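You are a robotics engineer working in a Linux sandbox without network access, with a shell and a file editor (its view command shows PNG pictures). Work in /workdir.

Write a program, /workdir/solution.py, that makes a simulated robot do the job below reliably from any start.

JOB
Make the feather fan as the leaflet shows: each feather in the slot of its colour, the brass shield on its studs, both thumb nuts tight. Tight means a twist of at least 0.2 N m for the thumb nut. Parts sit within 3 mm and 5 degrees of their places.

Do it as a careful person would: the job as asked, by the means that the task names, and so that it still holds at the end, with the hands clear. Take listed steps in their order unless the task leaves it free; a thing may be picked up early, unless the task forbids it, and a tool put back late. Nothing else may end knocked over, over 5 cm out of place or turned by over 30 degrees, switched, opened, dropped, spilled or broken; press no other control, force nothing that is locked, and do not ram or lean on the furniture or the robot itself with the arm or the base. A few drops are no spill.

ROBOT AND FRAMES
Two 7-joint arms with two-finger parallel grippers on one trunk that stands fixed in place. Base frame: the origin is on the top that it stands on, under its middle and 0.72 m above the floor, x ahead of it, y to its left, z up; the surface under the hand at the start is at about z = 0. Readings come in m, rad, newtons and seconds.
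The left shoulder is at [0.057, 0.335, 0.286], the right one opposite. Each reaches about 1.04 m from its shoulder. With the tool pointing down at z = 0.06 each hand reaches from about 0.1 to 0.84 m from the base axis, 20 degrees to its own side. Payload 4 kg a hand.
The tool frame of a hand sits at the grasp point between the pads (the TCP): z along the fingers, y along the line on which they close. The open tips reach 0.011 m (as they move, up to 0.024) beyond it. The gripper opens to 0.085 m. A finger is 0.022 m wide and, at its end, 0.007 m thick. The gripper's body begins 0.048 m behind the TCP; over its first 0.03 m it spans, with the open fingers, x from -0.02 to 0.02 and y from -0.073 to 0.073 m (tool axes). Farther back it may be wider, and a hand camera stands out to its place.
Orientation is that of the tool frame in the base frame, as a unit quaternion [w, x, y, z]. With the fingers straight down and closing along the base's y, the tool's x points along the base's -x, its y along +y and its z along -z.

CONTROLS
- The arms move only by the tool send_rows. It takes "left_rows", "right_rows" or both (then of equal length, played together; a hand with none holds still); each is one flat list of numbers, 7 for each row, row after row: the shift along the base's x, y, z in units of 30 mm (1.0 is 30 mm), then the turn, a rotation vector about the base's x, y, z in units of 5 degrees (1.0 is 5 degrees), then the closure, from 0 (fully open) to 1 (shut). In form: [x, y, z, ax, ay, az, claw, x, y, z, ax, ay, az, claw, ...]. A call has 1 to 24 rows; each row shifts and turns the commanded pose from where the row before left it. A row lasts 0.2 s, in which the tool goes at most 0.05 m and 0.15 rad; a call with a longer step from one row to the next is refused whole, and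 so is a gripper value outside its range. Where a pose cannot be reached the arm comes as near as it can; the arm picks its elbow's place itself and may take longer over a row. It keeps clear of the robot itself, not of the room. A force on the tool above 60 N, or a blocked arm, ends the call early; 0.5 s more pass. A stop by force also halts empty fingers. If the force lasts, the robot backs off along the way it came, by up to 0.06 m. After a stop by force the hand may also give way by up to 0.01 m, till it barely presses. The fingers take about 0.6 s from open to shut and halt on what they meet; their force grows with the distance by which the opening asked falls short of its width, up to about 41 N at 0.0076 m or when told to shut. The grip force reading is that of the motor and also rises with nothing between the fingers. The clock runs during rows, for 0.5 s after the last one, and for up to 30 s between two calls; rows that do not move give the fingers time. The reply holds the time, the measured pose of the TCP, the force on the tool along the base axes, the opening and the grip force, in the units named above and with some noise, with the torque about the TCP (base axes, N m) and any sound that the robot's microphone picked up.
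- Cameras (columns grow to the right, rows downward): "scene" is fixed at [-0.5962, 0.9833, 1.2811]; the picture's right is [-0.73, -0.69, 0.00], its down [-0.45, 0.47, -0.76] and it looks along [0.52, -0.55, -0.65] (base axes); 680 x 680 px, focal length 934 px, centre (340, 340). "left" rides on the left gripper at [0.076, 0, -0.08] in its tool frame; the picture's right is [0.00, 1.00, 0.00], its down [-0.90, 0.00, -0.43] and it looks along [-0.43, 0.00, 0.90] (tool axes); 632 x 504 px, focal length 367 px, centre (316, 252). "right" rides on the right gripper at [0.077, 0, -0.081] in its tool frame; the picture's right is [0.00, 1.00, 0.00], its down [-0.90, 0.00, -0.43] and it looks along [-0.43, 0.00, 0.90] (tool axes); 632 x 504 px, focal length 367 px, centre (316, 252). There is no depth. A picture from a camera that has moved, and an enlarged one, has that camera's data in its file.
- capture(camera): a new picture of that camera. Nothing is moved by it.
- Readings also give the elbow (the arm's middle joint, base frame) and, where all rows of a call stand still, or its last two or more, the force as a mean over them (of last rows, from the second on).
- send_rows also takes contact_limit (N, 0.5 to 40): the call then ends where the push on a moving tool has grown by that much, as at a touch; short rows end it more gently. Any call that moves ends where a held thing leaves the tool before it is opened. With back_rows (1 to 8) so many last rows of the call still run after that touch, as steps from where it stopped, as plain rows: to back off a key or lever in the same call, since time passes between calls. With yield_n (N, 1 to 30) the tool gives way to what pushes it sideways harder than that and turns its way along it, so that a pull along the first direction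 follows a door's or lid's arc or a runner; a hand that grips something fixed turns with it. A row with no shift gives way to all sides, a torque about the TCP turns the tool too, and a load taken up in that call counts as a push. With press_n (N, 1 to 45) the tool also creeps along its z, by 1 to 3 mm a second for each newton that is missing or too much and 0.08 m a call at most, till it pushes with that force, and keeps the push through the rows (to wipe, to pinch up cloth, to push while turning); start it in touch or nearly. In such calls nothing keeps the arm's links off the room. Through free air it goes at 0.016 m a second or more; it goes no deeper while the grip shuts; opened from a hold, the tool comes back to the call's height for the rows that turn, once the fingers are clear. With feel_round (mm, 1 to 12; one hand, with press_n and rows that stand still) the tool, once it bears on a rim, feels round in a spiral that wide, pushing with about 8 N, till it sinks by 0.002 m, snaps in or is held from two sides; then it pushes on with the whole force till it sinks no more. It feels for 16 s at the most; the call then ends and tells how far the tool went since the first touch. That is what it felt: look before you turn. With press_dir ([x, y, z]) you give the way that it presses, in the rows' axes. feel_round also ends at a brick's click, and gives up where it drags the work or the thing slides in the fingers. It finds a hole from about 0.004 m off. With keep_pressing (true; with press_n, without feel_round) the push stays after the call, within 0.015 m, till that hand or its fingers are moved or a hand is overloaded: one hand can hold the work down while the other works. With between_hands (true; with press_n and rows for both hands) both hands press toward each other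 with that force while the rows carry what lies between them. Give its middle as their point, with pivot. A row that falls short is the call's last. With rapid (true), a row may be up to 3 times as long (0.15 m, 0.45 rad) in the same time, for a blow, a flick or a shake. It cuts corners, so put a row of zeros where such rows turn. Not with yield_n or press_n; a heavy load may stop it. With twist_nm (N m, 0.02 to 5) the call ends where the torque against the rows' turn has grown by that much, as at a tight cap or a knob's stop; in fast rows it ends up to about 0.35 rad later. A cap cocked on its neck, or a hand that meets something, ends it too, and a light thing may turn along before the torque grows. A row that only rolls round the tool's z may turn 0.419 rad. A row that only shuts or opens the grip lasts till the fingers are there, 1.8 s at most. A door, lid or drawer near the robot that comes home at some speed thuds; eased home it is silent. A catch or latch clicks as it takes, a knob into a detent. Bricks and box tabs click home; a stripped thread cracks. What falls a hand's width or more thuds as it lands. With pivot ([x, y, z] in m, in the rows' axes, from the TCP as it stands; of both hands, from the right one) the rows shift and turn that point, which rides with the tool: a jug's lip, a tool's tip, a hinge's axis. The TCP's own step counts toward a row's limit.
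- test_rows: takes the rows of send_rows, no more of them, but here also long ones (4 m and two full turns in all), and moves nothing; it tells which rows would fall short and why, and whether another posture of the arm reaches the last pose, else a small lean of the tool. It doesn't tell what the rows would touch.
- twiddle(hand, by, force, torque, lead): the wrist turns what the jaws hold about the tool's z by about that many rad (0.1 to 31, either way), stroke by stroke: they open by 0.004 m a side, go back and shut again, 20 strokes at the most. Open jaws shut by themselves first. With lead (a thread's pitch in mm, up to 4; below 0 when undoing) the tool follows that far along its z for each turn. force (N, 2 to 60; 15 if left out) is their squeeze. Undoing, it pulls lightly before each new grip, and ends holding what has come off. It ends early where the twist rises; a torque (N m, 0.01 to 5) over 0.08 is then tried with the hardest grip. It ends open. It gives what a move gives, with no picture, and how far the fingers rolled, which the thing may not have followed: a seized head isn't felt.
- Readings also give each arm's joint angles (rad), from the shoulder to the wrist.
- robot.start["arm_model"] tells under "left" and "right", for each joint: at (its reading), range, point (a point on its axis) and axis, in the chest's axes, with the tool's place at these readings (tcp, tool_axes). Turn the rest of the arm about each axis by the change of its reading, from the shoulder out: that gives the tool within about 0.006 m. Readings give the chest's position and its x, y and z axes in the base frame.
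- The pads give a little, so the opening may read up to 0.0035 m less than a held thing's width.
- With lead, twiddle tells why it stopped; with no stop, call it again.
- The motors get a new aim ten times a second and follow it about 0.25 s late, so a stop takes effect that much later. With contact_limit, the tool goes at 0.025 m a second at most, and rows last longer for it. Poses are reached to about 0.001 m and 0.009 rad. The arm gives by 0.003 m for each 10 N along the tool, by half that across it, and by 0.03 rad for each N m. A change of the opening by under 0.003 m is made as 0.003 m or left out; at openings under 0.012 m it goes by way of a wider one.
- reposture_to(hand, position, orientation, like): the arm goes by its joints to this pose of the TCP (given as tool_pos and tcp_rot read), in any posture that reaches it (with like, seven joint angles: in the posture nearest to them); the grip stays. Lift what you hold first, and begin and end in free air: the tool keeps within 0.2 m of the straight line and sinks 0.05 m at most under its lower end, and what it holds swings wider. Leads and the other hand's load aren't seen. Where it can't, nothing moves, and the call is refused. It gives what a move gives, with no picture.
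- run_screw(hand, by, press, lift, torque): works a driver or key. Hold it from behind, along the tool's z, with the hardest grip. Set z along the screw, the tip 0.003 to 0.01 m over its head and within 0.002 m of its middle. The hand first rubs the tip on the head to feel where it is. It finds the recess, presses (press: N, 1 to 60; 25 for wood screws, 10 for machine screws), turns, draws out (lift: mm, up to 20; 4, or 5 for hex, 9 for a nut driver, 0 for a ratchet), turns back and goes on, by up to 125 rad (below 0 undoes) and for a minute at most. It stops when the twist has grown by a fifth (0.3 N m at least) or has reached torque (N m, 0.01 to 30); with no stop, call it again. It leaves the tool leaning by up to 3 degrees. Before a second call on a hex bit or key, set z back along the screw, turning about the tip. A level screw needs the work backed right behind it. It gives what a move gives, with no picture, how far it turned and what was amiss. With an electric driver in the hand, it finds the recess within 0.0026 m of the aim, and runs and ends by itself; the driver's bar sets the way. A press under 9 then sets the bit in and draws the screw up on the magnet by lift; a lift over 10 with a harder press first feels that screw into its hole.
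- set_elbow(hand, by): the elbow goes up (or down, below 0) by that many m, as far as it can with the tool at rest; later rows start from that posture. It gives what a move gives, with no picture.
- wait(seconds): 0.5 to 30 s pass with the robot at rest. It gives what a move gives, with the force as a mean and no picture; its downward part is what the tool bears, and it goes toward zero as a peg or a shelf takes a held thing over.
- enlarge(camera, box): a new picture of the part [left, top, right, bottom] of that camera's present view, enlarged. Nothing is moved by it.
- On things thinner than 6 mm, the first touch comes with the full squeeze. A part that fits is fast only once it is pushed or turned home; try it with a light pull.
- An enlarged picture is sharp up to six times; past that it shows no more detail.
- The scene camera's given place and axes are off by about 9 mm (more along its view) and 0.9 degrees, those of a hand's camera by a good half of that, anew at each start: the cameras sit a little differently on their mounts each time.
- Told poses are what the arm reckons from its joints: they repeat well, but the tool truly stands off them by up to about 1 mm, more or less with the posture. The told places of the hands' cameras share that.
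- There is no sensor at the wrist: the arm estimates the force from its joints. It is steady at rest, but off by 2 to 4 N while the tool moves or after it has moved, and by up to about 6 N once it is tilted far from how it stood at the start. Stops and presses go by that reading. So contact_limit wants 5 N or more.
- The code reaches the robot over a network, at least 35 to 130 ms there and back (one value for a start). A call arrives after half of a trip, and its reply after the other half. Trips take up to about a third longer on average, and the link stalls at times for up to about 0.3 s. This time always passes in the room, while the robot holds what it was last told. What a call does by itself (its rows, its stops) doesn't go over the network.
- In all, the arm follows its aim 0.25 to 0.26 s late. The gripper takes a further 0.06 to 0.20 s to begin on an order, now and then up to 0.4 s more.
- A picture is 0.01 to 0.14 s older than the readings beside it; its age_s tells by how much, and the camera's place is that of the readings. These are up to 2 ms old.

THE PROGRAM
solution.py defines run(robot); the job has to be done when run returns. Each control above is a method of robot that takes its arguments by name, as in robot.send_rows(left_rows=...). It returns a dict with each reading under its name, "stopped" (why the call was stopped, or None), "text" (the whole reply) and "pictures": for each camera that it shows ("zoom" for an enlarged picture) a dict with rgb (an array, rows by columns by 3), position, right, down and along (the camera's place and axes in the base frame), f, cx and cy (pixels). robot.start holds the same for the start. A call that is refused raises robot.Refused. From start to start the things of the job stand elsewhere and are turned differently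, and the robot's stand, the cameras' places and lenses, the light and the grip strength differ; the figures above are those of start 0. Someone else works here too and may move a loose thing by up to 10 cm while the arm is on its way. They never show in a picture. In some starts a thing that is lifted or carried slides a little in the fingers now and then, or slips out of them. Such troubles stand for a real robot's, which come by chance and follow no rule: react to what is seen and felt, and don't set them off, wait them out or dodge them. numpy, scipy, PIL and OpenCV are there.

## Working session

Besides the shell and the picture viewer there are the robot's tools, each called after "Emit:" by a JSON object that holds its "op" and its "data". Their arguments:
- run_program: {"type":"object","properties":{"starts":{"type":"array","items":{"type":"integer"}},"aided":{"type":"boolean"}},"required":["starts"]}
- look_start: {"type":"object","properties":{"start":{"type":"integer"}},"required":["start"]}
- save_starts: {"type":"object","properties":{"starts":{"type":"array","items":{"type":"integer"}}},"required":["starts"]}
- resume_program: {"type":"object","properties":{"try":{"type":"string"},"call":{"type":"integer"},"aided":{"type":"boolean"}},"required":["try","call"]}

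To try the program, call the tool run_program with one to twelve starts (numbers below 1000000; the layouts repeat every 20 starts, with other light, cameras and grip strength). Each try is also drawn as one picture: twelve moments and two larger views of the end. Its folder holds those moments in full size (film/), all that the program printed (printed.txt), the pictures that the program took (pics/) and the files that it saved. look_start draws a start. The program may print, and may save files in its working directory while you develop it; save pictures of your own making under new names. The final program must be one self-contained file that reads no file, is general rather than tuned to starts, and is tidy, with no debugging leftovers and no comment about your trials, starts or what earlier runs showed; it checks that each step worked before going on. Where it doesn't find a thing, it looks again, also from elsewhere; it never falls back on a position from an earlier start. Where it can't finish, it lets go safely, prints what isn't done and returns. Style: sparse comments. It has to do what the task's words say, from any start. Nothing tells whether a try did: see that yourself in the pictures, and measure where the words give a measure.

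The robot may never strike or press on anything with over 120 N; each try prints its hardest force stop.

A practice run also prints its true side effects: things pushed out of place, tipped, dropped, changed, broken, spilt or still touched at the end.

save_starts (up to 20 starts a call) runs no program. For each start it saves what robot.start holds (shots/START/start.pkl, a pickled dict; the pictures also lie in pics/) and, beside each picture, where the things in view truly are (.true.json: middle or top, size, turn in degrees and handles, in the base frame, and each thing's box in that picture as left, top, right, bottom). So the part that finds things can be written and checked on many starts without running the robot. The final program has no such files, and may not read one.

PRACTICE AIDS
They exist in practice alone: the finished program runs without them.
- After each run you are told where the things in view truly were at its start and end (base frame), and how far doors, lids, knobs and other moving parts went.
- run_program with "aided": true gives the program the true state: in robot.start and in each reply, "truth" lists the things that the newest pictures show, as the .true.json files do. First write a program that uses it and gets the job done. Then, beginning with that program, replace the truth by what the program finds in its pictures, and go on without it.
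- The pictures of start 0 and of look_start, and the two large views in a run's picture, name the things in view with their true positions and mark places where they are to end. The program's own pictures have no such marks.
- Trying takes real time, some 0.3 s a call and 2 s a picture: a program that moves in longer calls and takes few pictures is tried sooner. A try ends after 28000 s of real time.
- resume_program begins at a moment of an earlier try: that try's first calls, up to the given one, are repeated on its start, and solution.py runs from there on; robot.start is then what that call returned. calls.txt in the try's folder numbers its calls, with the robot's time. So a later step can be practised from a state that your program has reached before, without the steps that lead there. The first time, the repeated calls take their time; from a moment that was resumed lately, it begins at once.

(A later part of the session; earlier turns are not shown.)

Emit:
{"op": "run_program", "data": {"starts": [200,201,202,203,204,205,206,207,208,209,210,211], "aided": false}}

```text
start 200: the program ran to its end; ended at 1173 s after 539 calls; force stops 0; side effects: none; picture: runs/029_start200/film.png
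truly, at the start (base frame, m): marble fan foot middle [0.31, 0.085, 0.045], turned -90.0 degrees; red feather middle [0.3, 0.389, 0.098], turned -90.0 degrees; green feather middle [0.38, 0.419, 0.098], turned -90.0 degrees; brown feather middle [0.3, 0.265, 0.098], turned -90.0 degrees; brown feather middle [0.38, 0.295, 0.098], turned -90.0 degrees; green feather middle [0.38, 0.357, 0.098], turned -90.0 degrees; red feather middle [0.3, 0.327, 0.098], turned -90.0 degrees; yellow feather middle [0.38, -0.265, 0.076], turned -90.0 degrees; blue feather middle [0.3, -0.235, 0.076], turned -90.0 degrees; white feather middle [0.38, -0.327, 0.076], turned -90.0 degrees; blue feather middle [0.3, -0.359, 0.076], turned -90.0 degrees; yellow feather middle [0.3, -0.297, 0.076], turned -90.0 degrees; brass shield middle [0.215, -0.29, 0.044], turned -90.0 degrees; thumb nut middle [0.215, 0.27, 0.016], turned -90.0 degrees; thumb nut middle [0.215, 0.34, 0.016], turned -90.0 degrees; feather fan leaflet middle [0.602, -0.293, 0.133], turned -90.0 degrees
truly, at the end (base frame, m): marble fan foot middle [0.31, 0.084, 0.045], turned -90.0 degrees; red feather middle [0.359, -0.01, 0.111], turned -90.0 degrees; green feather middle [0.36, 0.145, 0.132], turned -90.0 degrees; brown feather middle [0.359, 0.108, 0.144], turned -90.0 degrees; brown feather middle [0.359, 0.06, 0.144], turned -90.0 degrees; green feather middle [0.36, 0.023, 0.132], turned -90.0 degrees; red feather middle [0.358, 0.178, 0.111], turned -90.0 degrees; yellow feather middle [0.33, 0.019, 0.104], turned -90.0 degrees; blue feather middle [0.331, 0.048, 0.119], turned -90.0 degrees; white feather middle [0.332, 0.085, 0.124], turned -90.0 degrees; blue feather middle [0.329, 0.12, 0.119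], turned -90.0 degrees; yellow feather middle [0.33, 0.149, 0.104], turned -90.0 degrees; brass shield middle [0.285, 0.083, 0.057], turned -90.0 degrees; thumb nut middle [0.272, 0.152, 0.04], turned -93.0 degrees; thumb nut middle [0.272, 0.016, 0.04], turned -129.0 degrees; blue duster middle [0.587, 0.42, 0.018], its own corners [[0.578, 0.432, 0.001], [0.553, 0.339, 0.001], [0.671, 0.401, 0.001], [0.606, 0.533, 0.001]], 28% lying open
The fan is finished.

start 201: the program ran to its end; ended at 1787 s after 812 calls; force stops 0; side effects: none; picture: runs/029_start201/film.png
truly, at the start (base frame, m): marble fan foot middle [0.31, 0.085, 0.045], turned -90.0 degrees; red feather middle [0.3, 0.389, 0.098], turned -90.0 degrees; green feather middle [0.38, 0.419, 0.098], turned -90.0 degrees; brown feather middle [0.3, 0.265, 0.098], turned -90.0 degrees; brown feather middle [0.38, 0.295, 0.098], turned -90.0 degrees; green feather middle [0.38, 0.357, 0.098], turned -90.0 degrees; red feather middle [0.3, 0.327, 0.098], turned -90.0 degrees; yellow feather middle [0.38, -0.265, 0.076], turned -90.0 degrees; blue feather middle [0.3, -0.235, 0.076], turned -90.0 degrees; white feather middle [0.38, -0.327, 0.076], turned -90.0 degrees; blue feather middle [0.3, -0.359, 0.076], turned -90.0 degrees; yellow feather middle [0.3, -0.297, 0.076], turned -90.0 degrees; brass shield middle [0.215, -0.29, 0.044], turned -90.0 degrees; thumb nut middle [0.215, 0.27, 0.016], turned -90.0 degrees; thumb nut middle [0.215, 0.34, 0.016], turned -90.0 degrees; feather fan leaflet middle [0.606, -0.311, 0.133], turned -90.0 degrees
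truly, at the end (base frame, m): marble fan foot middle [0.309, 0.088, 0.045], turned -90.0 degrees; red feather middle [0.356, -0.006, 0.111], turned -90.0 degrees; green feather middle [0.357, 0.149, 0.132], turned -90.0 degrees; brown feather middle [0.356, 0.111, 0.144], turned -90.0 degrees; brown feather middle [0.357, 0.063, 0.144], turned -90.0 degrees; green feather middle [0.357, 0.026, 0.132], turned -90.0 degrees; red feather middle [0.355, 0.181, 0.111], turned -90.0 degrees; yellow feather middle [0.328, 0.153, 0.104], turned -90.0 degrees; blue feather middle [0.329, 0.123, 0.119], turned -90.0 degrees; white feather middle [0.327, 0.087, 0.124], turned -90.0 degrees; blue feather middle [0.33, 0.052, 0.119], turned -90.0 degrees; yellow feather middle [0.327, 0.022, 0.104], turned -90.0 degrees; brass shield middle [0.282, 0.088, 0.057], turned -91.0 degrees; thumb nut middle [0.271, 0.156, 0.04], turned -90.0 degrees; thumb nut middle [0.27, 0.02, 0.04], turned -127.0 degrees; blue duster middle [0.587, 0.42, 0.018], its own corners [[0.578, 0.432, 0.001], [0.553, 0.339, 0.001], [0.671, 0.402, 0.001], [0.605, 0.533, 0.001]], 28% lying open
the white feather does not go in
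the white feather does not go in
the white feather is not in its rack
the white feather is not in its rack
The fan is finished.

start 202: the program ran to its end; ended at 1230 s after 563 calls; force stops 0; side effects: none; picture: runs/029_start202/film.png
truly, at the start (base frame, m): marble fan foot middle [0.31, 0.085, 0.045], turned -90.0 degrees; red feather middle [0.3, 0.389, 0.098], turned -90.0 degrees; green feather middle [0.38, 0.419, 0.098], turned -90.0 degrees; brown feather middle [0.3, 0.265, 0.098], turned -90.0 degrees; brown feather middle [0.38, 0.295, 0.098], turned -90.0 degrees; green feather middle [0.38, 0.357, 0.098], turned -90.0 degrees; red feather middle [0.3, 0.327, 0.098], turned -90.0 degrees; yellow feather middle [0.38, -0.265, 0.076], turned -90.0 degrees; blue feather middle [0.3, -0.235, 0.076], turned -90.0 degrees; white feather middle [0.38, -0.327, 0.076], turned -90.0 degrees; blue feather middle [0.3, -0.359, 0.076], turned -90.0 degrees; yellow feather middle [0.3, -0.297, 0.076], turned -90.0 degrees; brass shield middle [0.215, -0.29, 0.044], turned -90.0 degrees; thumb nut middle [0.215, 0.27, 0.016], turned -90.0 degrees; thumb nut middle [0.215, 0.34, 0.016], turned -90.0 degrees; feather fan leaflet middle [0.606, -0.282, 0.133], turned -90.0 degrees
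truly, at the end (base frame, m): marble fan foot middle [0.31, 0.085, 0.045], turned -90.0 degrees; red feather middle [0.362, -0.009, 0.111], turned -90.0 degrees; green feather middle [0.36, 0.146, 0.133], turned -90.0 degrees; brown feather middle [0.355, 0.109, 0.144], turned -90.0 degrees; brown feather middle [0.36, 0.06, 0.144], turned -90.0 degrees; green feather middle [0.361, 0.023, 0.132], turned -90.0 degrees; red feather middle [0.358, 0.178, 0.111], turned -90.0 degrees; yellow feather middle [0.33, 0.15, 0.104], turned -90.0 degrees; blue feather middle [0.329, 0.12, 0.119], turned -90.0 degrees; white feather middle [0.329, 0.085, 0.124], turned -91.0 degrees; blue feather middle [0.329, 0.049, 0.119], turned -90.0 degrees; yellow feather middle [0.332, 0.019, 0.104], turned -90.0 degrees; brass shield middle [0.284, 0.084, 0.057], turned -90.0 degrees; thumb nut middle [0.272, 0.153, 0.04], turned -84.0 degrees; thumb nut middle [0.272, 0.017, 0.04], turned -123.0 degrees; blue duster middle [0.587, 0.42, 0.018], its own corners [[0.578, 0.432, 0.001], [0.553, 0.339, 0.001], [0.671, 0.401, 0.001], [0.606, 0.533, 0.001]], 28% lying open
The fan is finished.

start 203: the program ran to its end; ended at 1396 s after 598 calls; force stops 0; side effects: none; picture: runs/029_start203/film.png
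truly, at the start (base frame, m): marble fan foot middle [0.31, 0.085, 0.045], turned -90.0 degrees; red feather middle [0.3, 0.389, 0.098], turned -90.0 degrees; green feather middle [0.38, 0.419, 0.098], turned -90.0 degrees; brown feather middle [0.3, 0.265, 0.098], turned -90.0 degrees; brown feather middle [0.38, 0.295, 0.098], turned -90.0 degrees; green feather middle [0.38, 0.357, 0.098], turned -90.0 degrees; red feather middle [0.3, 0.327, 0.098], turned -90.0 degrees; yellow feather middle [0.38, -0.265, 0.076], turned -90.0 degrees; blue feather middle [0.3, -0.235, 0.076], turned -90.0 degrees; white feather middle [0.38, -0.327, 0.076], turned -90.0 degrees; blue feather middle [0.3, -0.359, 0.076], turned -90.0 degrees; yellow feather middle [0.3, -0.297, 0.076], turned -90.0 degrees; brass shield middle [0.215, -0.29, 0.044], turned -90.0 degrees; thumb nut middle [0.215, 0.27, 0.016], turned -90.0 degrees; thumb nut middle [0.215, 0.34, 0.016], turned -90.0 degrees; blue duster middle [0.587, 0.42, 0.018], its own corners [[0.578, 0.432, 0.001], [0.553, 0.339, 0.001], [0.671, 0.401, 0.001], [0.606, 0.533, 0.001]], 28% lying open
truly, at the end (base frame, m): marble fan foot middle [0.309, 0.085, 0.045], turned -90.0 degrees; red feather middle [0.358, -0.009, 0.111], turned -90.0 degrees; green feather middle [0.355, 0.024, 0.132], turned -90.0 degrees; brown feather middle [0.356, 0.109, 0.144], turned -90.0 degrees; brown feather middle [0.354, 0.061, 0.144], turned -90.0 degrees; green feather middle [0.358, 0.146, 0.132], turned -90.0 degrees; red feather middle [0.355, 0.179, 0.111], turned -90.0 degrees; yellow feather middle [0.329, 0.15, 0.104], turned -90.0 degrees; blue feather middle [0.328, 0.121, 0.119], turned -90.0 degrees; white feather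 middle [0.328, 0.085, 0.124], turned -90.0 degrees; blue feather middle [0.331, 0.049, 0.119], turned -90.0 degrees; yellow feather middle [0.328, 0.02, 0.104], turned -90.0 degrees; brass shield middle [0.283, 0.085, 0.057], turned -90.0 degrees; thumb nut middle [0.271, 0.017, 0.04], turned -79.0 degrees; thumb nut middle [0.271, 0.153, 0.04], turned -119.0 degrees; feather fan leaflet middle [0.602, -0.313, 0.133], turned -91.0 degrees
The fan is finished.

start 204: the program ran to its end; ended at 1524 s after 695 calls; force stops 0; side effects: none; picture: runs/029_start204/film.png
truly, at the start (base frame, m): marble fan foot middle [0.31, 0.085, 0.045], turned -90.0 degrees; red feather middle [0.3, 0.389, 0.098], turned -90.0 degrees; green feather middle [0.38, 0.419, 0.098], turned -90.0 degrees; brown feather middle [0.3, 0.265, 0.098], turned -90.0 degrees; brown feather middle [0.38, 0.295, 0.098], turned -90.0 degrees; green feather middle [0.38, 0.357, 0.098], turned -90.0 degrees; red feather middle [0.3, 0.327, 0.098], turned -90.0 degrees; yellow feather middle [0.38, -0.265, 0.076], turned -90.0 degrees; blue feather middle [0.3, -0.235, 0.076], turned -90.0 degrees; white feather middle [0.38, -0.327, 0.076], turned -90.0 degrees; blue feather middle [0.3, -0.359, 0.076], turned -90.0 degrees; yellow feather middle [0.3, -0.297, 0.076], turned -90.0 degrees; brass shield middle [0.215, -0.29, 0.044], turned -90.0 degrees; thumb nut middle [0.215, 0.27, 0.016], turned -90.0 degrees; thumb nut middle [0.215, 0.34, 0.016], turned -90.0 degrees; feather fan leaflet middle [0.595, -0.3, 0.133], turned -90.0 degrees
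truly, at the end (base frame, m): marble fan foot middle [0.31, 0.085, 0.045], turned -90.0 degrees; red feather middle [0.358, -0.009, 0.111], turned -90.0 degrees; green feather middle [0.361, 0.146, 0.132], turned -90.0 degrees; brown feather middle [0.355, 0.109, 0.144], turned -90.0 degrees; brown feather middle [0.355, 0.061, 0.144], turned -90.0 degrees; green feather middle [0.355, 0.023, 0.132], turned -90.0 degrees; red feather middle [0.364, 0.179, 0.111], turned -90.0 degrees; yellow feather middle [0.329, 0.15, 0.104], turned -90.0 degrees; blue feather middle [0.33, 0.121, 0.119], turned -90.0 degrees; white feather middle [0.328, 0.088, 0.124], turned -90.0 degrees; blue feather middle [0.331, 0.049, 0.119], turned -90.0 degrees; yellow feather middle [0.329, 0.02, 0.104], turned -90.0 degrees; brass shield middle [0.285, 0.086, 0.057], turned -90.0 degrees; thumb nut middle [0.272, 0.153, 0.04], turned -56.0 degrees; thumb nut middle [0.272, 0.017, 0.04], turned -58.0 degrees; blue duster middle [0.587, 0.42, 0.018], its own corners [[0.578, 0.432, 0.001], [0.553, 0.339, 0.001], [0.671, 0.401, 0.001], [0.606, 0.533, 0.001]], 28% lying open
the slot is not where it was
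The fan is finished.

start 205: the program ran to its end; ended at 1151 s after 519 calls; force stops 0; side effects: none; picture: runs/029_start205/film.png
truly, at the start (base frame, m): marble fan foot middle [0.31, 0.085, 0.045], turned -90.0 degrees; red feather middle [0.3, 0.389, 0.098], turned -90.0 degrees; green feather middle [0.38, 0.419, 0.098], turned -90.0 degrees; brown feather middle [0.3, 0.265, 0.098], turned -90.0 degrees; brown feather middle [0.38, 0.295, 0.098], turned -90.0 degrees; green feather middle [0.38, 0.357, 0.098], turned -90.0 degrees; red feather middle [0.3, 0.327, 0.098], turned -90.0 degrees; yellow feather middle [0.38, -0.265, 0.076], turned -90.0 degrees; blue feather middle [0.3, -0.235, 0.076], turned -90.0 degrees; white feather middle [0.38, -0.327, 0.076], turned -90.0 degrees; blue feather middle [0.3, -0.359, 0.076], turned -90.0 degrees; yellow feather middle [0.3, -0.297, 0.076], turned -90.0 degrees; brass shield middle [0.215, -0.29, 0.044], turned -90.0 degrees; thumb nut middle [0.215, 0.27, 0.016], turned -90.0 degrees; thumb nut middle [0.215, 0.34, 0.016], turned -90.0 degrees; feather board middle [0.33, 0.0, 0.016], turned -90.0 degrees
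truly, at the end (base frame, m): marble fan foot middle [0.31, 0.085, 0.045], turned -90.0 degrees; red feather middle [0.359, -0.009, 0.111], turned -90.0 degrees; green feather middle [0.359, 0.147, 0.132], turned -90.0 degrees; brown feather middle [0.359, 0.109, 0.144], turned -90.0 degrees; brown feather middle [0.357, 0.061, 0.144], turned -90.0 degrees; green feather middle [0.361, 0.024, 0.132], turned -90.0 degrees; red feather middle [0.358, 0.179, 0.111], turned -90.0 degrees; yellow feather middle [0.329, 0.151, 0.104], turned -90.0 degrees; blue feather middle [0.329, 0.05, 0.119], turned -90.0 degrees; white feather middle [0.329, 0.085, 0.124], turned -90.0 degrees; blue feather middle [0.332, 0.121, 0.119], turned -90.0 degrees; yellow feather middle [0.329, 0.02, 0.104], turned -90.0 degrees; brass shield middle [0.285, 0.086, 0.057], turned -90.0 degrees; thumb nut middle [0.272, 0.017, 0.04], turned -83.0 degrees; thumb nut middle [0.272, 0.153, 0.04], turned -123.0 degrees; blue duster middle [0.587, 0.42, 0.018], its own corners [[0.578, 0.432, 0.001], [0.553, 0.339, 0.001], [0.671, 0.401, 0.001], [0.606, 0.533, 0.001]], 28% lying open
The fan is finished.

start 206: the program ran to its end; ended at 1250 s after 562 calls; force stops 0; side effects: none; picture: runs/029_start206/film.png
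truly, at the start (base frame, m): marble fan foot middle [0.31, 0.085, 0.045], turned -90.0 degrees; red feather middle [0.3, 0.389, 0.098], turned -90.0 degrees; green feather middle [0.38, 0.419, 0.098], turned -90.0 degrees; brown feather middle [0.3, 0.265, 0.098], turned -90.0 degrees; brown feather middle [0.38, 0.295, 0.098], turned -90.0 degrees; green feather middle [0.38, 0.357, 0.098], turned -90.0 degrees; red feather middle [0.3, 0.327, 0.098], turned -90.0 degrees; yellow feather middle [0.38, -0.265, 0.076], turned -90.0 degrees; blue feather middle [0.3, -0.235, 0.076], turned -90.0 degrees; white feather middle [0.38, -0.327, 0.076], turned -90.0 degrees; blue feather middle [0.3, -0.359, 0.076], turned -90.0 degrees; yellow feather middle [0.3, -0.297, 0.076], turned -90.0 degrees; brass shield middle [0.215, -0.29, 0.044], turned -90.0 degrees; thumb nut middle [0.215, 0.27, 0.016], turned -90.0 degrees; thumb nut middle [0.215, 0.34, 0.016], turned -90.0 degrees; feather fan leaflet middle [0.595, -0.3, 0.133], turned -90.0 degrees
truly, at the end (base frame, m): marble fan foot middle [0.31, 0.085, 0.045], turned -90.0 degrees; red feather middle [0.359, -0.009, 0.111], turned -90.0 degrees; green feather middle [0.359, 0.146, 0.132], turned -90.0 degrees; brown feather middle [0.358, 0.109, 0.144], turned -90.0 degrees; brown feather middle [0.358, 0.061, 0.144], turned -90.0 degrees; green feather middle [0.358, 0.023, 0.132], turned -90.0 degrees; red feather middle [0.36, 0.179, 0.111], turned -90.0 degrees; yellow feather middle [0.329, 0.02, 0.104], turned -90.0 degrees; blue feather middle [0.332, 0.049, 0.119], turned -90.0 degrees; white feather middle [0.332, 0.085, 0.124], turned -90.0 degrees; blue feather middle [0.328, 0.121, 0.119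], turned -90.0 degrees; yellow feather middle [0.33, 0.15, 0.104], turned -90.0 degrees; brass shield middle [0.285, 0.085, 0.057], turned -90.0 degrees; thumb nut middle [0.272, 0.017, 0.04], turned -89.0 degrees; thumb nut middle [0.272, 0.153, 0.04], turned -53.0 degrees; blue duster middle [0.587, 0.42, 0.018], its own corners [[0.578, 0.432, 0.001], [0.553, 0.339, 0.001], [0.671, 0.401, 0.001], [0.606, 0.533, 0.001]], 28% lying open
The fan is finished.

start 207: the program ran to its end; ended at 1637 s after 738 calls; force stops 0; side effects: none; picture: runs/029_start207/film.png
truly, at the start (base frame, m): marble fan foot middle [0.31, 0.085, 0.045], turned -90.0 degrees; red feather middle [0.3, 0.389, 0.098], turned -90.0 degrees; green feather middle [0.38, 0.419, 0.098], turned -90.0 degrees; brown feather middle [0.3, 0.265, 0.098], turned -90.0 degrees; brown feather middle [0.38, 0.295, 0.098], turned -90.0 degrees; green feather middle [0.38, 0.357, 0.098], turned -90.0 degrees; red feather middle [0.3, 0.327, 0.098], turned -90.0 degrees; yellow feather middle [0.38, -0.265, 0.076], turned -90.0 degrees; blue feather middle [0.3, -0.235, 0.076], turned -90.0 degrees; white feather middle [0.38, -0.327, 0.076], turned -90.0 degrees; blue feather middle [0.3, -0.359, 0.076], turned -90.0 degrees; yellow feather middle [0.3, -0.297, 0.076], turned -90.0 degrees; brass shield middle [0.215, -0.29, 0.044], turned -90.0 degrees; thumb nut middle [0.215, 0.27, 0.016], turned -90.0 degrees; thumb nut middle [0.215, 0.34, 0.016], turned -90.0 degrees; blue duster middle [0.587, 0.42, 0.018], its own corners [[0.578, 0.432, 0.001], [0.553, 0.339, 0.001], [0.671, 0.401, 0.001], [0.606, 0.533, 0.001]], 28% lying open
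truly, at the end (base frame, m): marble fan foot middle [0.311, 0.083, 0.045], turned -90.0 degrees; red feather middle [0.359, -0.011, 0.111], turned -90.0 degrees; green feather middle [0.359, 0.144, 0.132], turned -90.0 degrees; brown feather middle [0.358, 0.107, 0.144], turned -90.0 degrees; brown feather middle [0.359, 0.059, 0.144], turned -90.0 degrees; green feather middle [0.361, 0.021, 0.132], turned -90.0 degrees; red feather middle [0.358, 0.176, 0.111], turned 90.0 degrees; yellow feather middle [0.33, 0.148, 0.104], turned -90.0 degrees; blue feather middle [0.329, 0.047, 0.119], turned -90.0 degrees; white feather middle [0.329, 0.082, 0.124], turned -90.0 degrees; blue feather middle [0.329, 0.118, 0.119], turned -90.0 degrees; yellow feather middle [0.332, 0.017, 0.104], turned -90.0 degrees; brass shield middle [0.284, 0.082, 0.057], turned -90.0 degrees; thumb nut middle [0.272, 0.015, 0.04], turned -81.0 degrees; thumb nut middle [0.273, 0.151, 0.04], turned -56.0 degrees; blue duster middle [0.587, 0.42, 0.018], its own corners [[0.578, 0.432, 0.001], [0.553, 0.339, 0.001], [0.671, 0.401, 0.001], [0.606, 0.533, 0.001]], 28% lying open
the red feather slipped in the left hand
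the thumb nut is not where it was
The fan is finished.

start 208: the program ran to its end; ended at 1224 s after 590 calls; force stops 0; side effects: none; picture: runs/029_start208/film.png
truly, at the start (base frame, m): marble fan foot middle [0.31, 0.085, 0.045], turned -90.0 degrees; red feather middle [0.3, 0.389, 0.098], turned -90.0 degrees; green feather middle [0.38, 0.419, 0.098], turned -90.0 degrees; brown feather middle [0.3, 0.265, 0.098], turned -90.0 degrees; brown feather middle [0.38, 0.295, 0.098], turned -90.0 degrees; green feather middle [0.38, 0.357, 0.098], turned -90.0 degrees; red feather middle [0.3, 0.327, 0.098], turned -90.0 degrees; yellow feather middle [0.38, -0.265, 0.076], turned -90.0 degrees; blue feather middle [0.3, -0.235, 0.076], turned -90.0 degrees; white feather middle [0.38, -0.327, 0.076], turned -90.0 degrees; blue feather middle [0.3, -0.359, 0.076], turned -90.0 degrees; yellow feather middle [0.3, -0.297, 0.076], turned -90.0 degrees; brass shield middle [0.215, -0.29, 0.044], turned -90.0 degrees; thumb nut middle [0.215, 0.27, 0.016], turned -90.0 degrees; thumb nut middle [0.215, 0.34, 0.016], turned -90.0 degrees; feather fan leaflet middle [0.595, -0.3, 0.133], turned -90.0 degrees
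truly, at the end (base frame, m): marble fan foot middle [0.31, 0.085, 0.045], turned -90.0 degrees; red feather middle [0.357, -0.009, 0.111], turned -90.0 degrees; green feather middle [0.359, 0.023, 0.132], turned -90.0 degrees; brown feather middle [0.359, 0.109, 0.144], turned -90.0 degrees; brown feather middle [0.355, 0.061, 0.144], turned -90.0 degrees; green feather middle [0.359, 0.146, 0.132], turned -90.0 degrees; red feather middle [0.3, 0.264, 0.098], turned -92.0 degrees; yellow feather middle [0.38, -0.265, 0.076], turned -90.0 degrees; blue feather middle [0.3, -0.235, 0.076], turned -90.0 degrees; white feather middle [0.38, -0.327, 0.076], turned -90.0 degrees; blue feather middle [0.3, -0.359, 0.076], turned -90.0 degrees; yellow feather middle [0.3, -0.297, 0.076], turned -90.0 degrees; brass shield middle [0.215, -0.29, 0.044], turned -90.0 degrees; thumb nut middle [0.215, 0.27, 0.016], turned -90.0 degrees; thumb nut middle [0.215, 0.34, 0.016], turned -90.0 degrees; feather fan leaflet middle [0.595, -0.3, 0.133], turned -90.0 degrees
the slot is not where it was
the slot is not where it was
the slot is not where it was
the slot is not where it was
the slot is not where it was
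the slot is not where it was
the slot is not where it was
the slot is not where it was
the slot is not where it was
the slot is not where it was
the slot is not where it was
the slot is not where it was
the slot is not where it was
the slot is not where it was
Not done: the long feathers, the short feathers, the shield, putting on the first thumb nut, tightening the first thumb nut, putting on the second thumb nut, tightening the second thumb nut

start 209: the program ran to its end; ended at 1456 s after 601 calls; force stops 0; side effects: none; picture: runs/029_start209/film.png
truly, at the start (base frame, m): marble fan foot middle [0.31, 0.085, 0.045], turned -90.0 degrees; red feather middle [0.3, 0.389, 0.098], turned -90.0 degrees; green feather middle [0.38, 0.419, 0.098], turned -90.0 degrees; brown feather middle [0.3, 0.265, 0.098], turned -90.0 degrees; brown feather middle [0.38, 0.295, 0.098], turned -90.0 degrees; green feather middle [0.38, 0.357, 0.098], turned -90.0 degrees; red feather middle [0.3, 0.327, 0.098], turned -90.0 degrees; yellow feather middle [0.38, -0.265, 0.076], turned -90.0 degrees; blue feather middle [0.3, -0.235, 0.076], turned -90.0 degrees; white feather middle [0.38, -0.327, 0.076], turned -90.0 degrees; blue feather middle [0.3, -0.359, 0.076], turned -90.0 degrees; yellow feather middle [0.3, -0.297, 0.076], turned -90.0 degrees; brass shield middle [0.215, -0.29, 0.044], turned -90.0 degrees; thumb nut middle [0.215, 0.27, 0.016], turned -90.0 degrees; thumb nut middle [0.215, 0.34, 0.016], turned -90.0 degrees; feather fan leaflet middle [0.595, -0.3, 0.133], turned -90.0 degrees
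truly, at the end (base frame, m): marble fan foot middle [0.309, 0.085, 0.045], turned -90.0 degrees; red feather middle [0.356, -0.009, 0.111], turned -90.0 degrees; green feather middle [0.358, 0.146, 0.132], turned -90.0 degrees; brown feather middle [0.358, 0.109, 0.144], turned -90.0 degrees; brown feather middle [0.358, 0.061, 0.144], turned -90.0 degrees; green feather middle [0.354, 0.024, 0.132], turned -90.0 degrees; red feather middle [0.359, 0.179, 0.111], turned -90.0 degrees; yellow feather middle [0.328, 0.15, 0.104], turned -90.0 degrees; blue feather middle [0.328, 0.049, 0.119], turned -90.0 degrees; white feather middle [0.331, 0.085, 0.124], turned -90.0 degrees; blue feather middle [0.328, 0.121, 0.119], turned -90.0 degrees; yellow feather middle [0.328, 0.02, 0.104], turned -90.0 degrees; brass shield middle [0.282, 0.086, 0.057], turned -90.0 degrees; thumb nut middle [0.271, 0.017, 0.04], turned -84.0 degrees; thumb nut middle [0.272, 0.153, 0.04], turned -125.0 degrees; blue duster middle [0.587, 0.42, 0.018], its own corners [[0.578, 0.432, 0.001], [0.553, 0.339, 0.001], [0.671, 0.401, 0.001], [0.606, 0.533, 0.001]], 28% lying open
The fan is finished.

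start 210: the program ran to its end; ended at 1152 s after 517 calls; force stops 0; side effects: none; picture: runs/029_start210/film.png
truly, at the start (base frame, m): marble fan foot middle [0.31, 0.085, 0.045], turned -90.0 degrees; red feather middle [0.3, 0.389, 0.098], turned -90.0 degrees; green feather middle [0.38, 0.419, 0.098], turned -90.0 degrees; brown feather middle [0.3, 0.265, 0.098], turned -90.0 degrees; brown feather middle [0.38, 0.295, 0.098], turned -90.0 degrees; green feather middle [0.38, 0.357, 0.098], turned -90.0 degrees; red feather middle [0.3, 0.327, 0.098], turned -90.0 degrees; yellow feather middle [0.38, -0.265, 0.076], turned -90.0 degrees; blue feather middle [0.3, -0.235, 0.076], turned -90.0 degrees; white feather middle [0.38, -0.327, 0.076], turned -90.0 degrees; blue feather middle [0.3, -0.359, 0.076], turned -90.0 degrees; yellow feather middle [0.3, -0.297, 0.076], turned -90.0 degrees; brass shield middle [0.215, -0.29, 0.044], turned -90.0 degrees; thumb nut middle [0.215, 0.27, 0.016], turned -90.0 degrees; thumb nut middle [0.215, 0.34, 0.016], turned -90.0 degrees; feather fan leaflet middle [0.595, -0.3, 0.133], turned -90.0 degrees
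truly, at the end (base frame, m): marble fan foot middle [0.31, 0.087, 0.045], turned -90.0 degrees; red feather middle [0.36, -0.007, 0.111], turned -90.0 degrees; green feather middle [0.361, 0.148, 0.132], turned -90.0 degrees; brown feather middle [0.359, 0.111, 0.144], turned -90.0 degrees; brown feather middle [0.357, 0.063, 0.144], turned -90.0 degrees; green feather middle [0.359, 0.026, 0.132], turned -90.0 degrees; red feather middle [0.357, 0.181, 0.111], turned -90.0 degrees; yellow feather middle [0.33, 0.152, 0.104], turned -90.0 degrees; blue feather middle [0.33, 0.051, 0.119], turned -90.0 degrees; white feather middle [0.329, 0.084, 0.124], turned -90.0 degrees; blue feather middle [0.331, 0.122, 0.119], turned -90.0 degrees; yellow feather middle [0.33, 0.022, 0.104], turned -90.0 degrees; brass shield middle [0.284, 0.087, 0.057], turned -90.0 degrees; thumb nut middle [0.272, 0.019, 0.04], turned -88.0 degrees; thumb nut middle [0.272, 0.155, 0.04], turned -126.0 degrees; blue duster middle [0.587, 0.42, 0.018], its own corners [[0.578, 0.432, 0.001], [0.553, 0.339, 0.001], [0.671, 0.402, 0.001], [0.605, 0.533, 0.001]], 28% lying open
The fan is finished.

start 211: the program ran to its end; ended at 1488 s after 636 calls; force stops 0; side effects: none; picture: runs/029_start211/film.png
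truly, at the start (base frame, m): marble fan foot middle [0.31, 0.085, 0.045], turned -90.0 degrees; red feather middle [0.3, 0.389, 0.098], turned -90.0 degrees; green feather middle [0.38, 0.419, 0.098], turned -90.0 degrees; brown feather middle [0.3, 0.265, 0.098], turned -90.0 degrees; brown feather middle [0.38, 0.295, 0.098], turned -90.0 degrees; green feather middle [0.38, 0.357, 0.098], turned -90.0 degrees; red feather middle [0.3, 0.327, 0.098], turned -90.0 degrees; yellow feather middle [0.38, -0.265, 0.076], turned -90.0 degrees; blue feather middle [0.3, -0.235, 0.076], turned -90.0 degrees; white feather middle [0.38, -0.327, 0.076], turned -90.0 degrees; blue feather middle [0.3, -0.359, 0.076], turned -90.0 degrees; yellow feather middle [0.3, -0.297, 0.076], turned -90.0 degrees; brass shield middle [0.215, -0.29, 0.044], turned -90.0 degrees; thumb nut middle [0.215, 0.27, 0.016], turned -90.0 degrees; thumb nut middle [0.215, 0.34, 0.016], turned -90.0 degrees; blue duster middle [0.587, 0.42, 0.018], its own corners [[0.578, 0.432, 0.001], [0.553, 0.339, 0.001], [0.671, 0.401, 0.001], [0.606, 0.533, 0.001]], 28% lying open
truly, at the end (base frame, m): marble fan foot middle [0.308, 0.088, 0.045], turned -90.0 degrees; red feather middle [0.354, -0.006, 0.111], turned -90.0 degrees; green feather middle [0.361, 0.149, 0.132], turned -90.0 degrees; brown feather middle [0.357, 0.112, 0.144], turned -90.0 degrees; brown feather middle [0.353, 0.063, 0.144], turned -90.0 degrees; green feather middle [0.357, 0.026, 0.132], turned -90.0 degrees; red feather middle [0.355, 0.181, 0.111], turned -90.0 degrees; yellow feather middle [0.328, 0.153, 0.104], turned -90.0 degrees; blue feather middle [0.328, 0.123, 0.119], turned -90.0 degrees; white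 feather middle [0.327, 0.087, 0.124], turned -90.0 degrees; blue feather middle [0.33, 0.052, 0.119], turned -90.0 degrees; yellow feather middle [0.33, 0.022, 0.104], turned -90.0 degrees; brass shield middle [0.283, 0.088, 0.057], turned -90.0 degrees; thumb nut middle [0.271, 0.156, 0.04], turned -80.0 degrees; thumb nut middle [0.27, 0.02, 0.04], turned -116.0 degrees; feather fan leaflet middle [0.595, -0.3, 0.133], turned -90.0 degrees
the blue feather slipped in the left hand
The fan is finished.
```

```bash
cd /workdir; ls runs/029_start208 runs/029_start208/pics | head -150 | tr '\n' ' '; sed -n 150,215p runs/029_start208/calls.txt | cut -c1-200
```

```text
runs/029_start208: calls.txt film film.png pics printed.txt solution.py  runs/029_start208/pics: 000_left.json 000_left.png 000_right.json 000_right.png 000_scene.json 000_scene.png 005_right.json 005_right.png 008_right.json 008_right.png 010_right.json 010_right.png 016_left.json 016_left.png 018_left.json 018_left.png 021_left.json 021_left.png 023_zoom.json 023_zoom.png 026_zoom.json 026_zoom.png 030_zoom.json 030_zoom.png 034_zoom.json 034_zoom.png 039_zoom.json 039_zoom.png 041_zoom.json 041_zoom.png 044_zoom.json 044_zoom.png 048_zoom.json 048_zoom.png 051_right.json 051_right.png 053_right.json 053_right.png 056_right.json 056_right.png 061_left.json 061_left.png 063_left.json 063_left.png 066_left.json 066_left.png 069_zoom.json 069_zoom.png 071_zoom.json 071_zoom.png 074_zoom.json 074_zoom.png 079_zoom.json 079_zoom.png 093_zoom.json 093_zoom.png 095_zoom.json 095_zoom.png 096_zoom.json 096_zoom.png 103_zoom.json 103_zoom.png 108_zoom.json 108_zoom.png 116_zoom.json 116_zoom.png 118_zoom.json 118_zoom.png 119_zoom.json 119_zoom.png 125_zoom.json 125_zoom.png 128_zoom.json 128_zoom.png 134_zoom.json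 134_zoom.png 136_zoom.json 136_zoom.png 137_zoom.json 137_zoom.png 144_zoom.json 144_zoom.png 147_zoom.json 147_zoom.png 153_zoom.json 153_zoom.png 156_zoom.json 156_zoom.png 157_zoom.json 157_zoom.png 163_zoom.json 163_zoom.png 167_zoom.json 167_zoom.png 173_zoom.json 173_zoom.png 175_zoom.json 175_zoom.png 176_zoom.json 176_zoom.png 183_zoom.json 183_zoom.png 186_zoom.json 186_zoom.png 192_zoom.json 192_zoom.png 194_zoom.json 194_zoom.png 195_zoom.json 195_zoom.png 199_zoom.json 199_zoom.png 201_zoom.json 201_zoom.png 202_zoom.json 202_zoom.png 208_zoom.json 208_zoom.png 214_zoom.json 214_zoom.png 219_zoom.json 219_zoom.png 226_zoom.json 226_zoom.png 228_zoom.json 228_zoom.png 229_zoom.json 229_zoom.png 232_zoom.json 232_zoom.png 234_zoom.json 234_zoom.png 235_zoom.json 235_zoom.png 242_zoom.json 242_zoom.png 248_zoom.json 248_zoom.png 252_zoom.json 252_zoom.png 259_zoom.json 150 376.4 s send_rows
151 376.5 s enlarge
152 379.0 s reposture_to
153 380.6 s reposture_to
154 380.6 s enlarge
155 383.3 s send_rows
156 384.3 s send_rows
157 385.9 s send_rows
158 387.5 s send_rows
159 389.4 s reposture_to
160 389.5 s enlarge
161 391.9 s send_rows
162 391.9 s enlarge
163 392.6 s enlarge
164 395.4 s send_rows
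165 397.8 s reposture_to
166 397.9 s enlarge
167 400.2 s send_rows
168 400.3 s enlarge
169 400.9 s enlarge
170 401.8 s send_rows
171 404.2 s send_rows
172 406.3 s send_rows
173 407.3 s send_rows
174 410.5 s send_rows
175 410.6 s enlarge
176 413.6 s send_rows
177 416.7 s reposture_to
178 425.4 s reposture_to
179 427.4 s reposture_to
180 427.5 s enlarge
181 431.6 s reposture_to
182 439.2 s reposture_to
183 441.5 s reposture_to
184 441.6 s enlarge
185 444.1 s send_rows
186 445.0 s send_rows
187 446.6 s send_rows
188 448.2 s send_rows
189 449.9 s reposture_to
190 451.5 s reposture_to
191 451.6 s enlarge
192 453.8 s send_rows
193 453.9 s enlarge
194 454.6 s enlarge
195 457.2 s send_rows
196 459.4 s reposture_to
197 459.5 s enlarge
198 461.8 s send_rows
199 461.9 s enlarge
200 462.5 s enlarge
201 463.3 s send_rows
202 465.9 s send_rows
203 468.0 s send_rows
204 469.0 s send_rows
205 472.2 s send_rows
206 472.3 s enlarge
207 475.3 s send_rows
208 478.1 s reposture_to
209 486.3 s reposture_to
210 488.3 s reposture_to
211 488.4 s enlarge
212 492.6 s reposture_to
213 500.1 s reposture_to
214 502.4 s reposture_to
215 502.6 s enlarge
```

```bash
cd /workdir; cat dev/mont.py; mkdir -p pics; python - <<'E'
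import cv2,numpy as np,glob
fs=sorted(glob.glob('runs/029_start208/pics/*zoom.png'))
fs=[f for f in fs if 186<=int(f.split('/')[-1][:3])<=270][:16]
ims=[]
for f in fs:
    im=cv2.imread(f); im=cv2.resize(im,(400,320)); cv2.putText(im,f.split('/')[-1][:3],(5,20),0,.7,(0,255,255),2); ims.append(im)
while len(ims)%4: ims.append(ims[0]*0)
cv2.imwrite('pics/m.png',np.vstack([np.hstack(ims[i:i+4]) for i in range(0,len(ims),4)]))
E
```

```text
import sys
from PIL import Image
out=sys.argv[1]; cols=int(sys.argv[2]); fs=sys.argv[3:]
sc=1.0
if fs[0].replace('.','').isdigit(): sc=float(fs[0]); fs=fs[1:]
ims=[Image.open(f).convert('RGB') for f in fs]
ims=[i.resize((int(i.size[0]*sc),int(i.size[1]*sc)),Image.LANCZOS) for i in ims]
w=max(i.size[0] for i in ims);h=max(i.size[1] for i in ims)
W=Image.new('RGB',(w*cols,h*((len(ims)+cols-1)//cols)))
for k,i in enumerate(ims): W.paste(i,((k%cols)*w,(k//cols)*h))
W.save(out)
```

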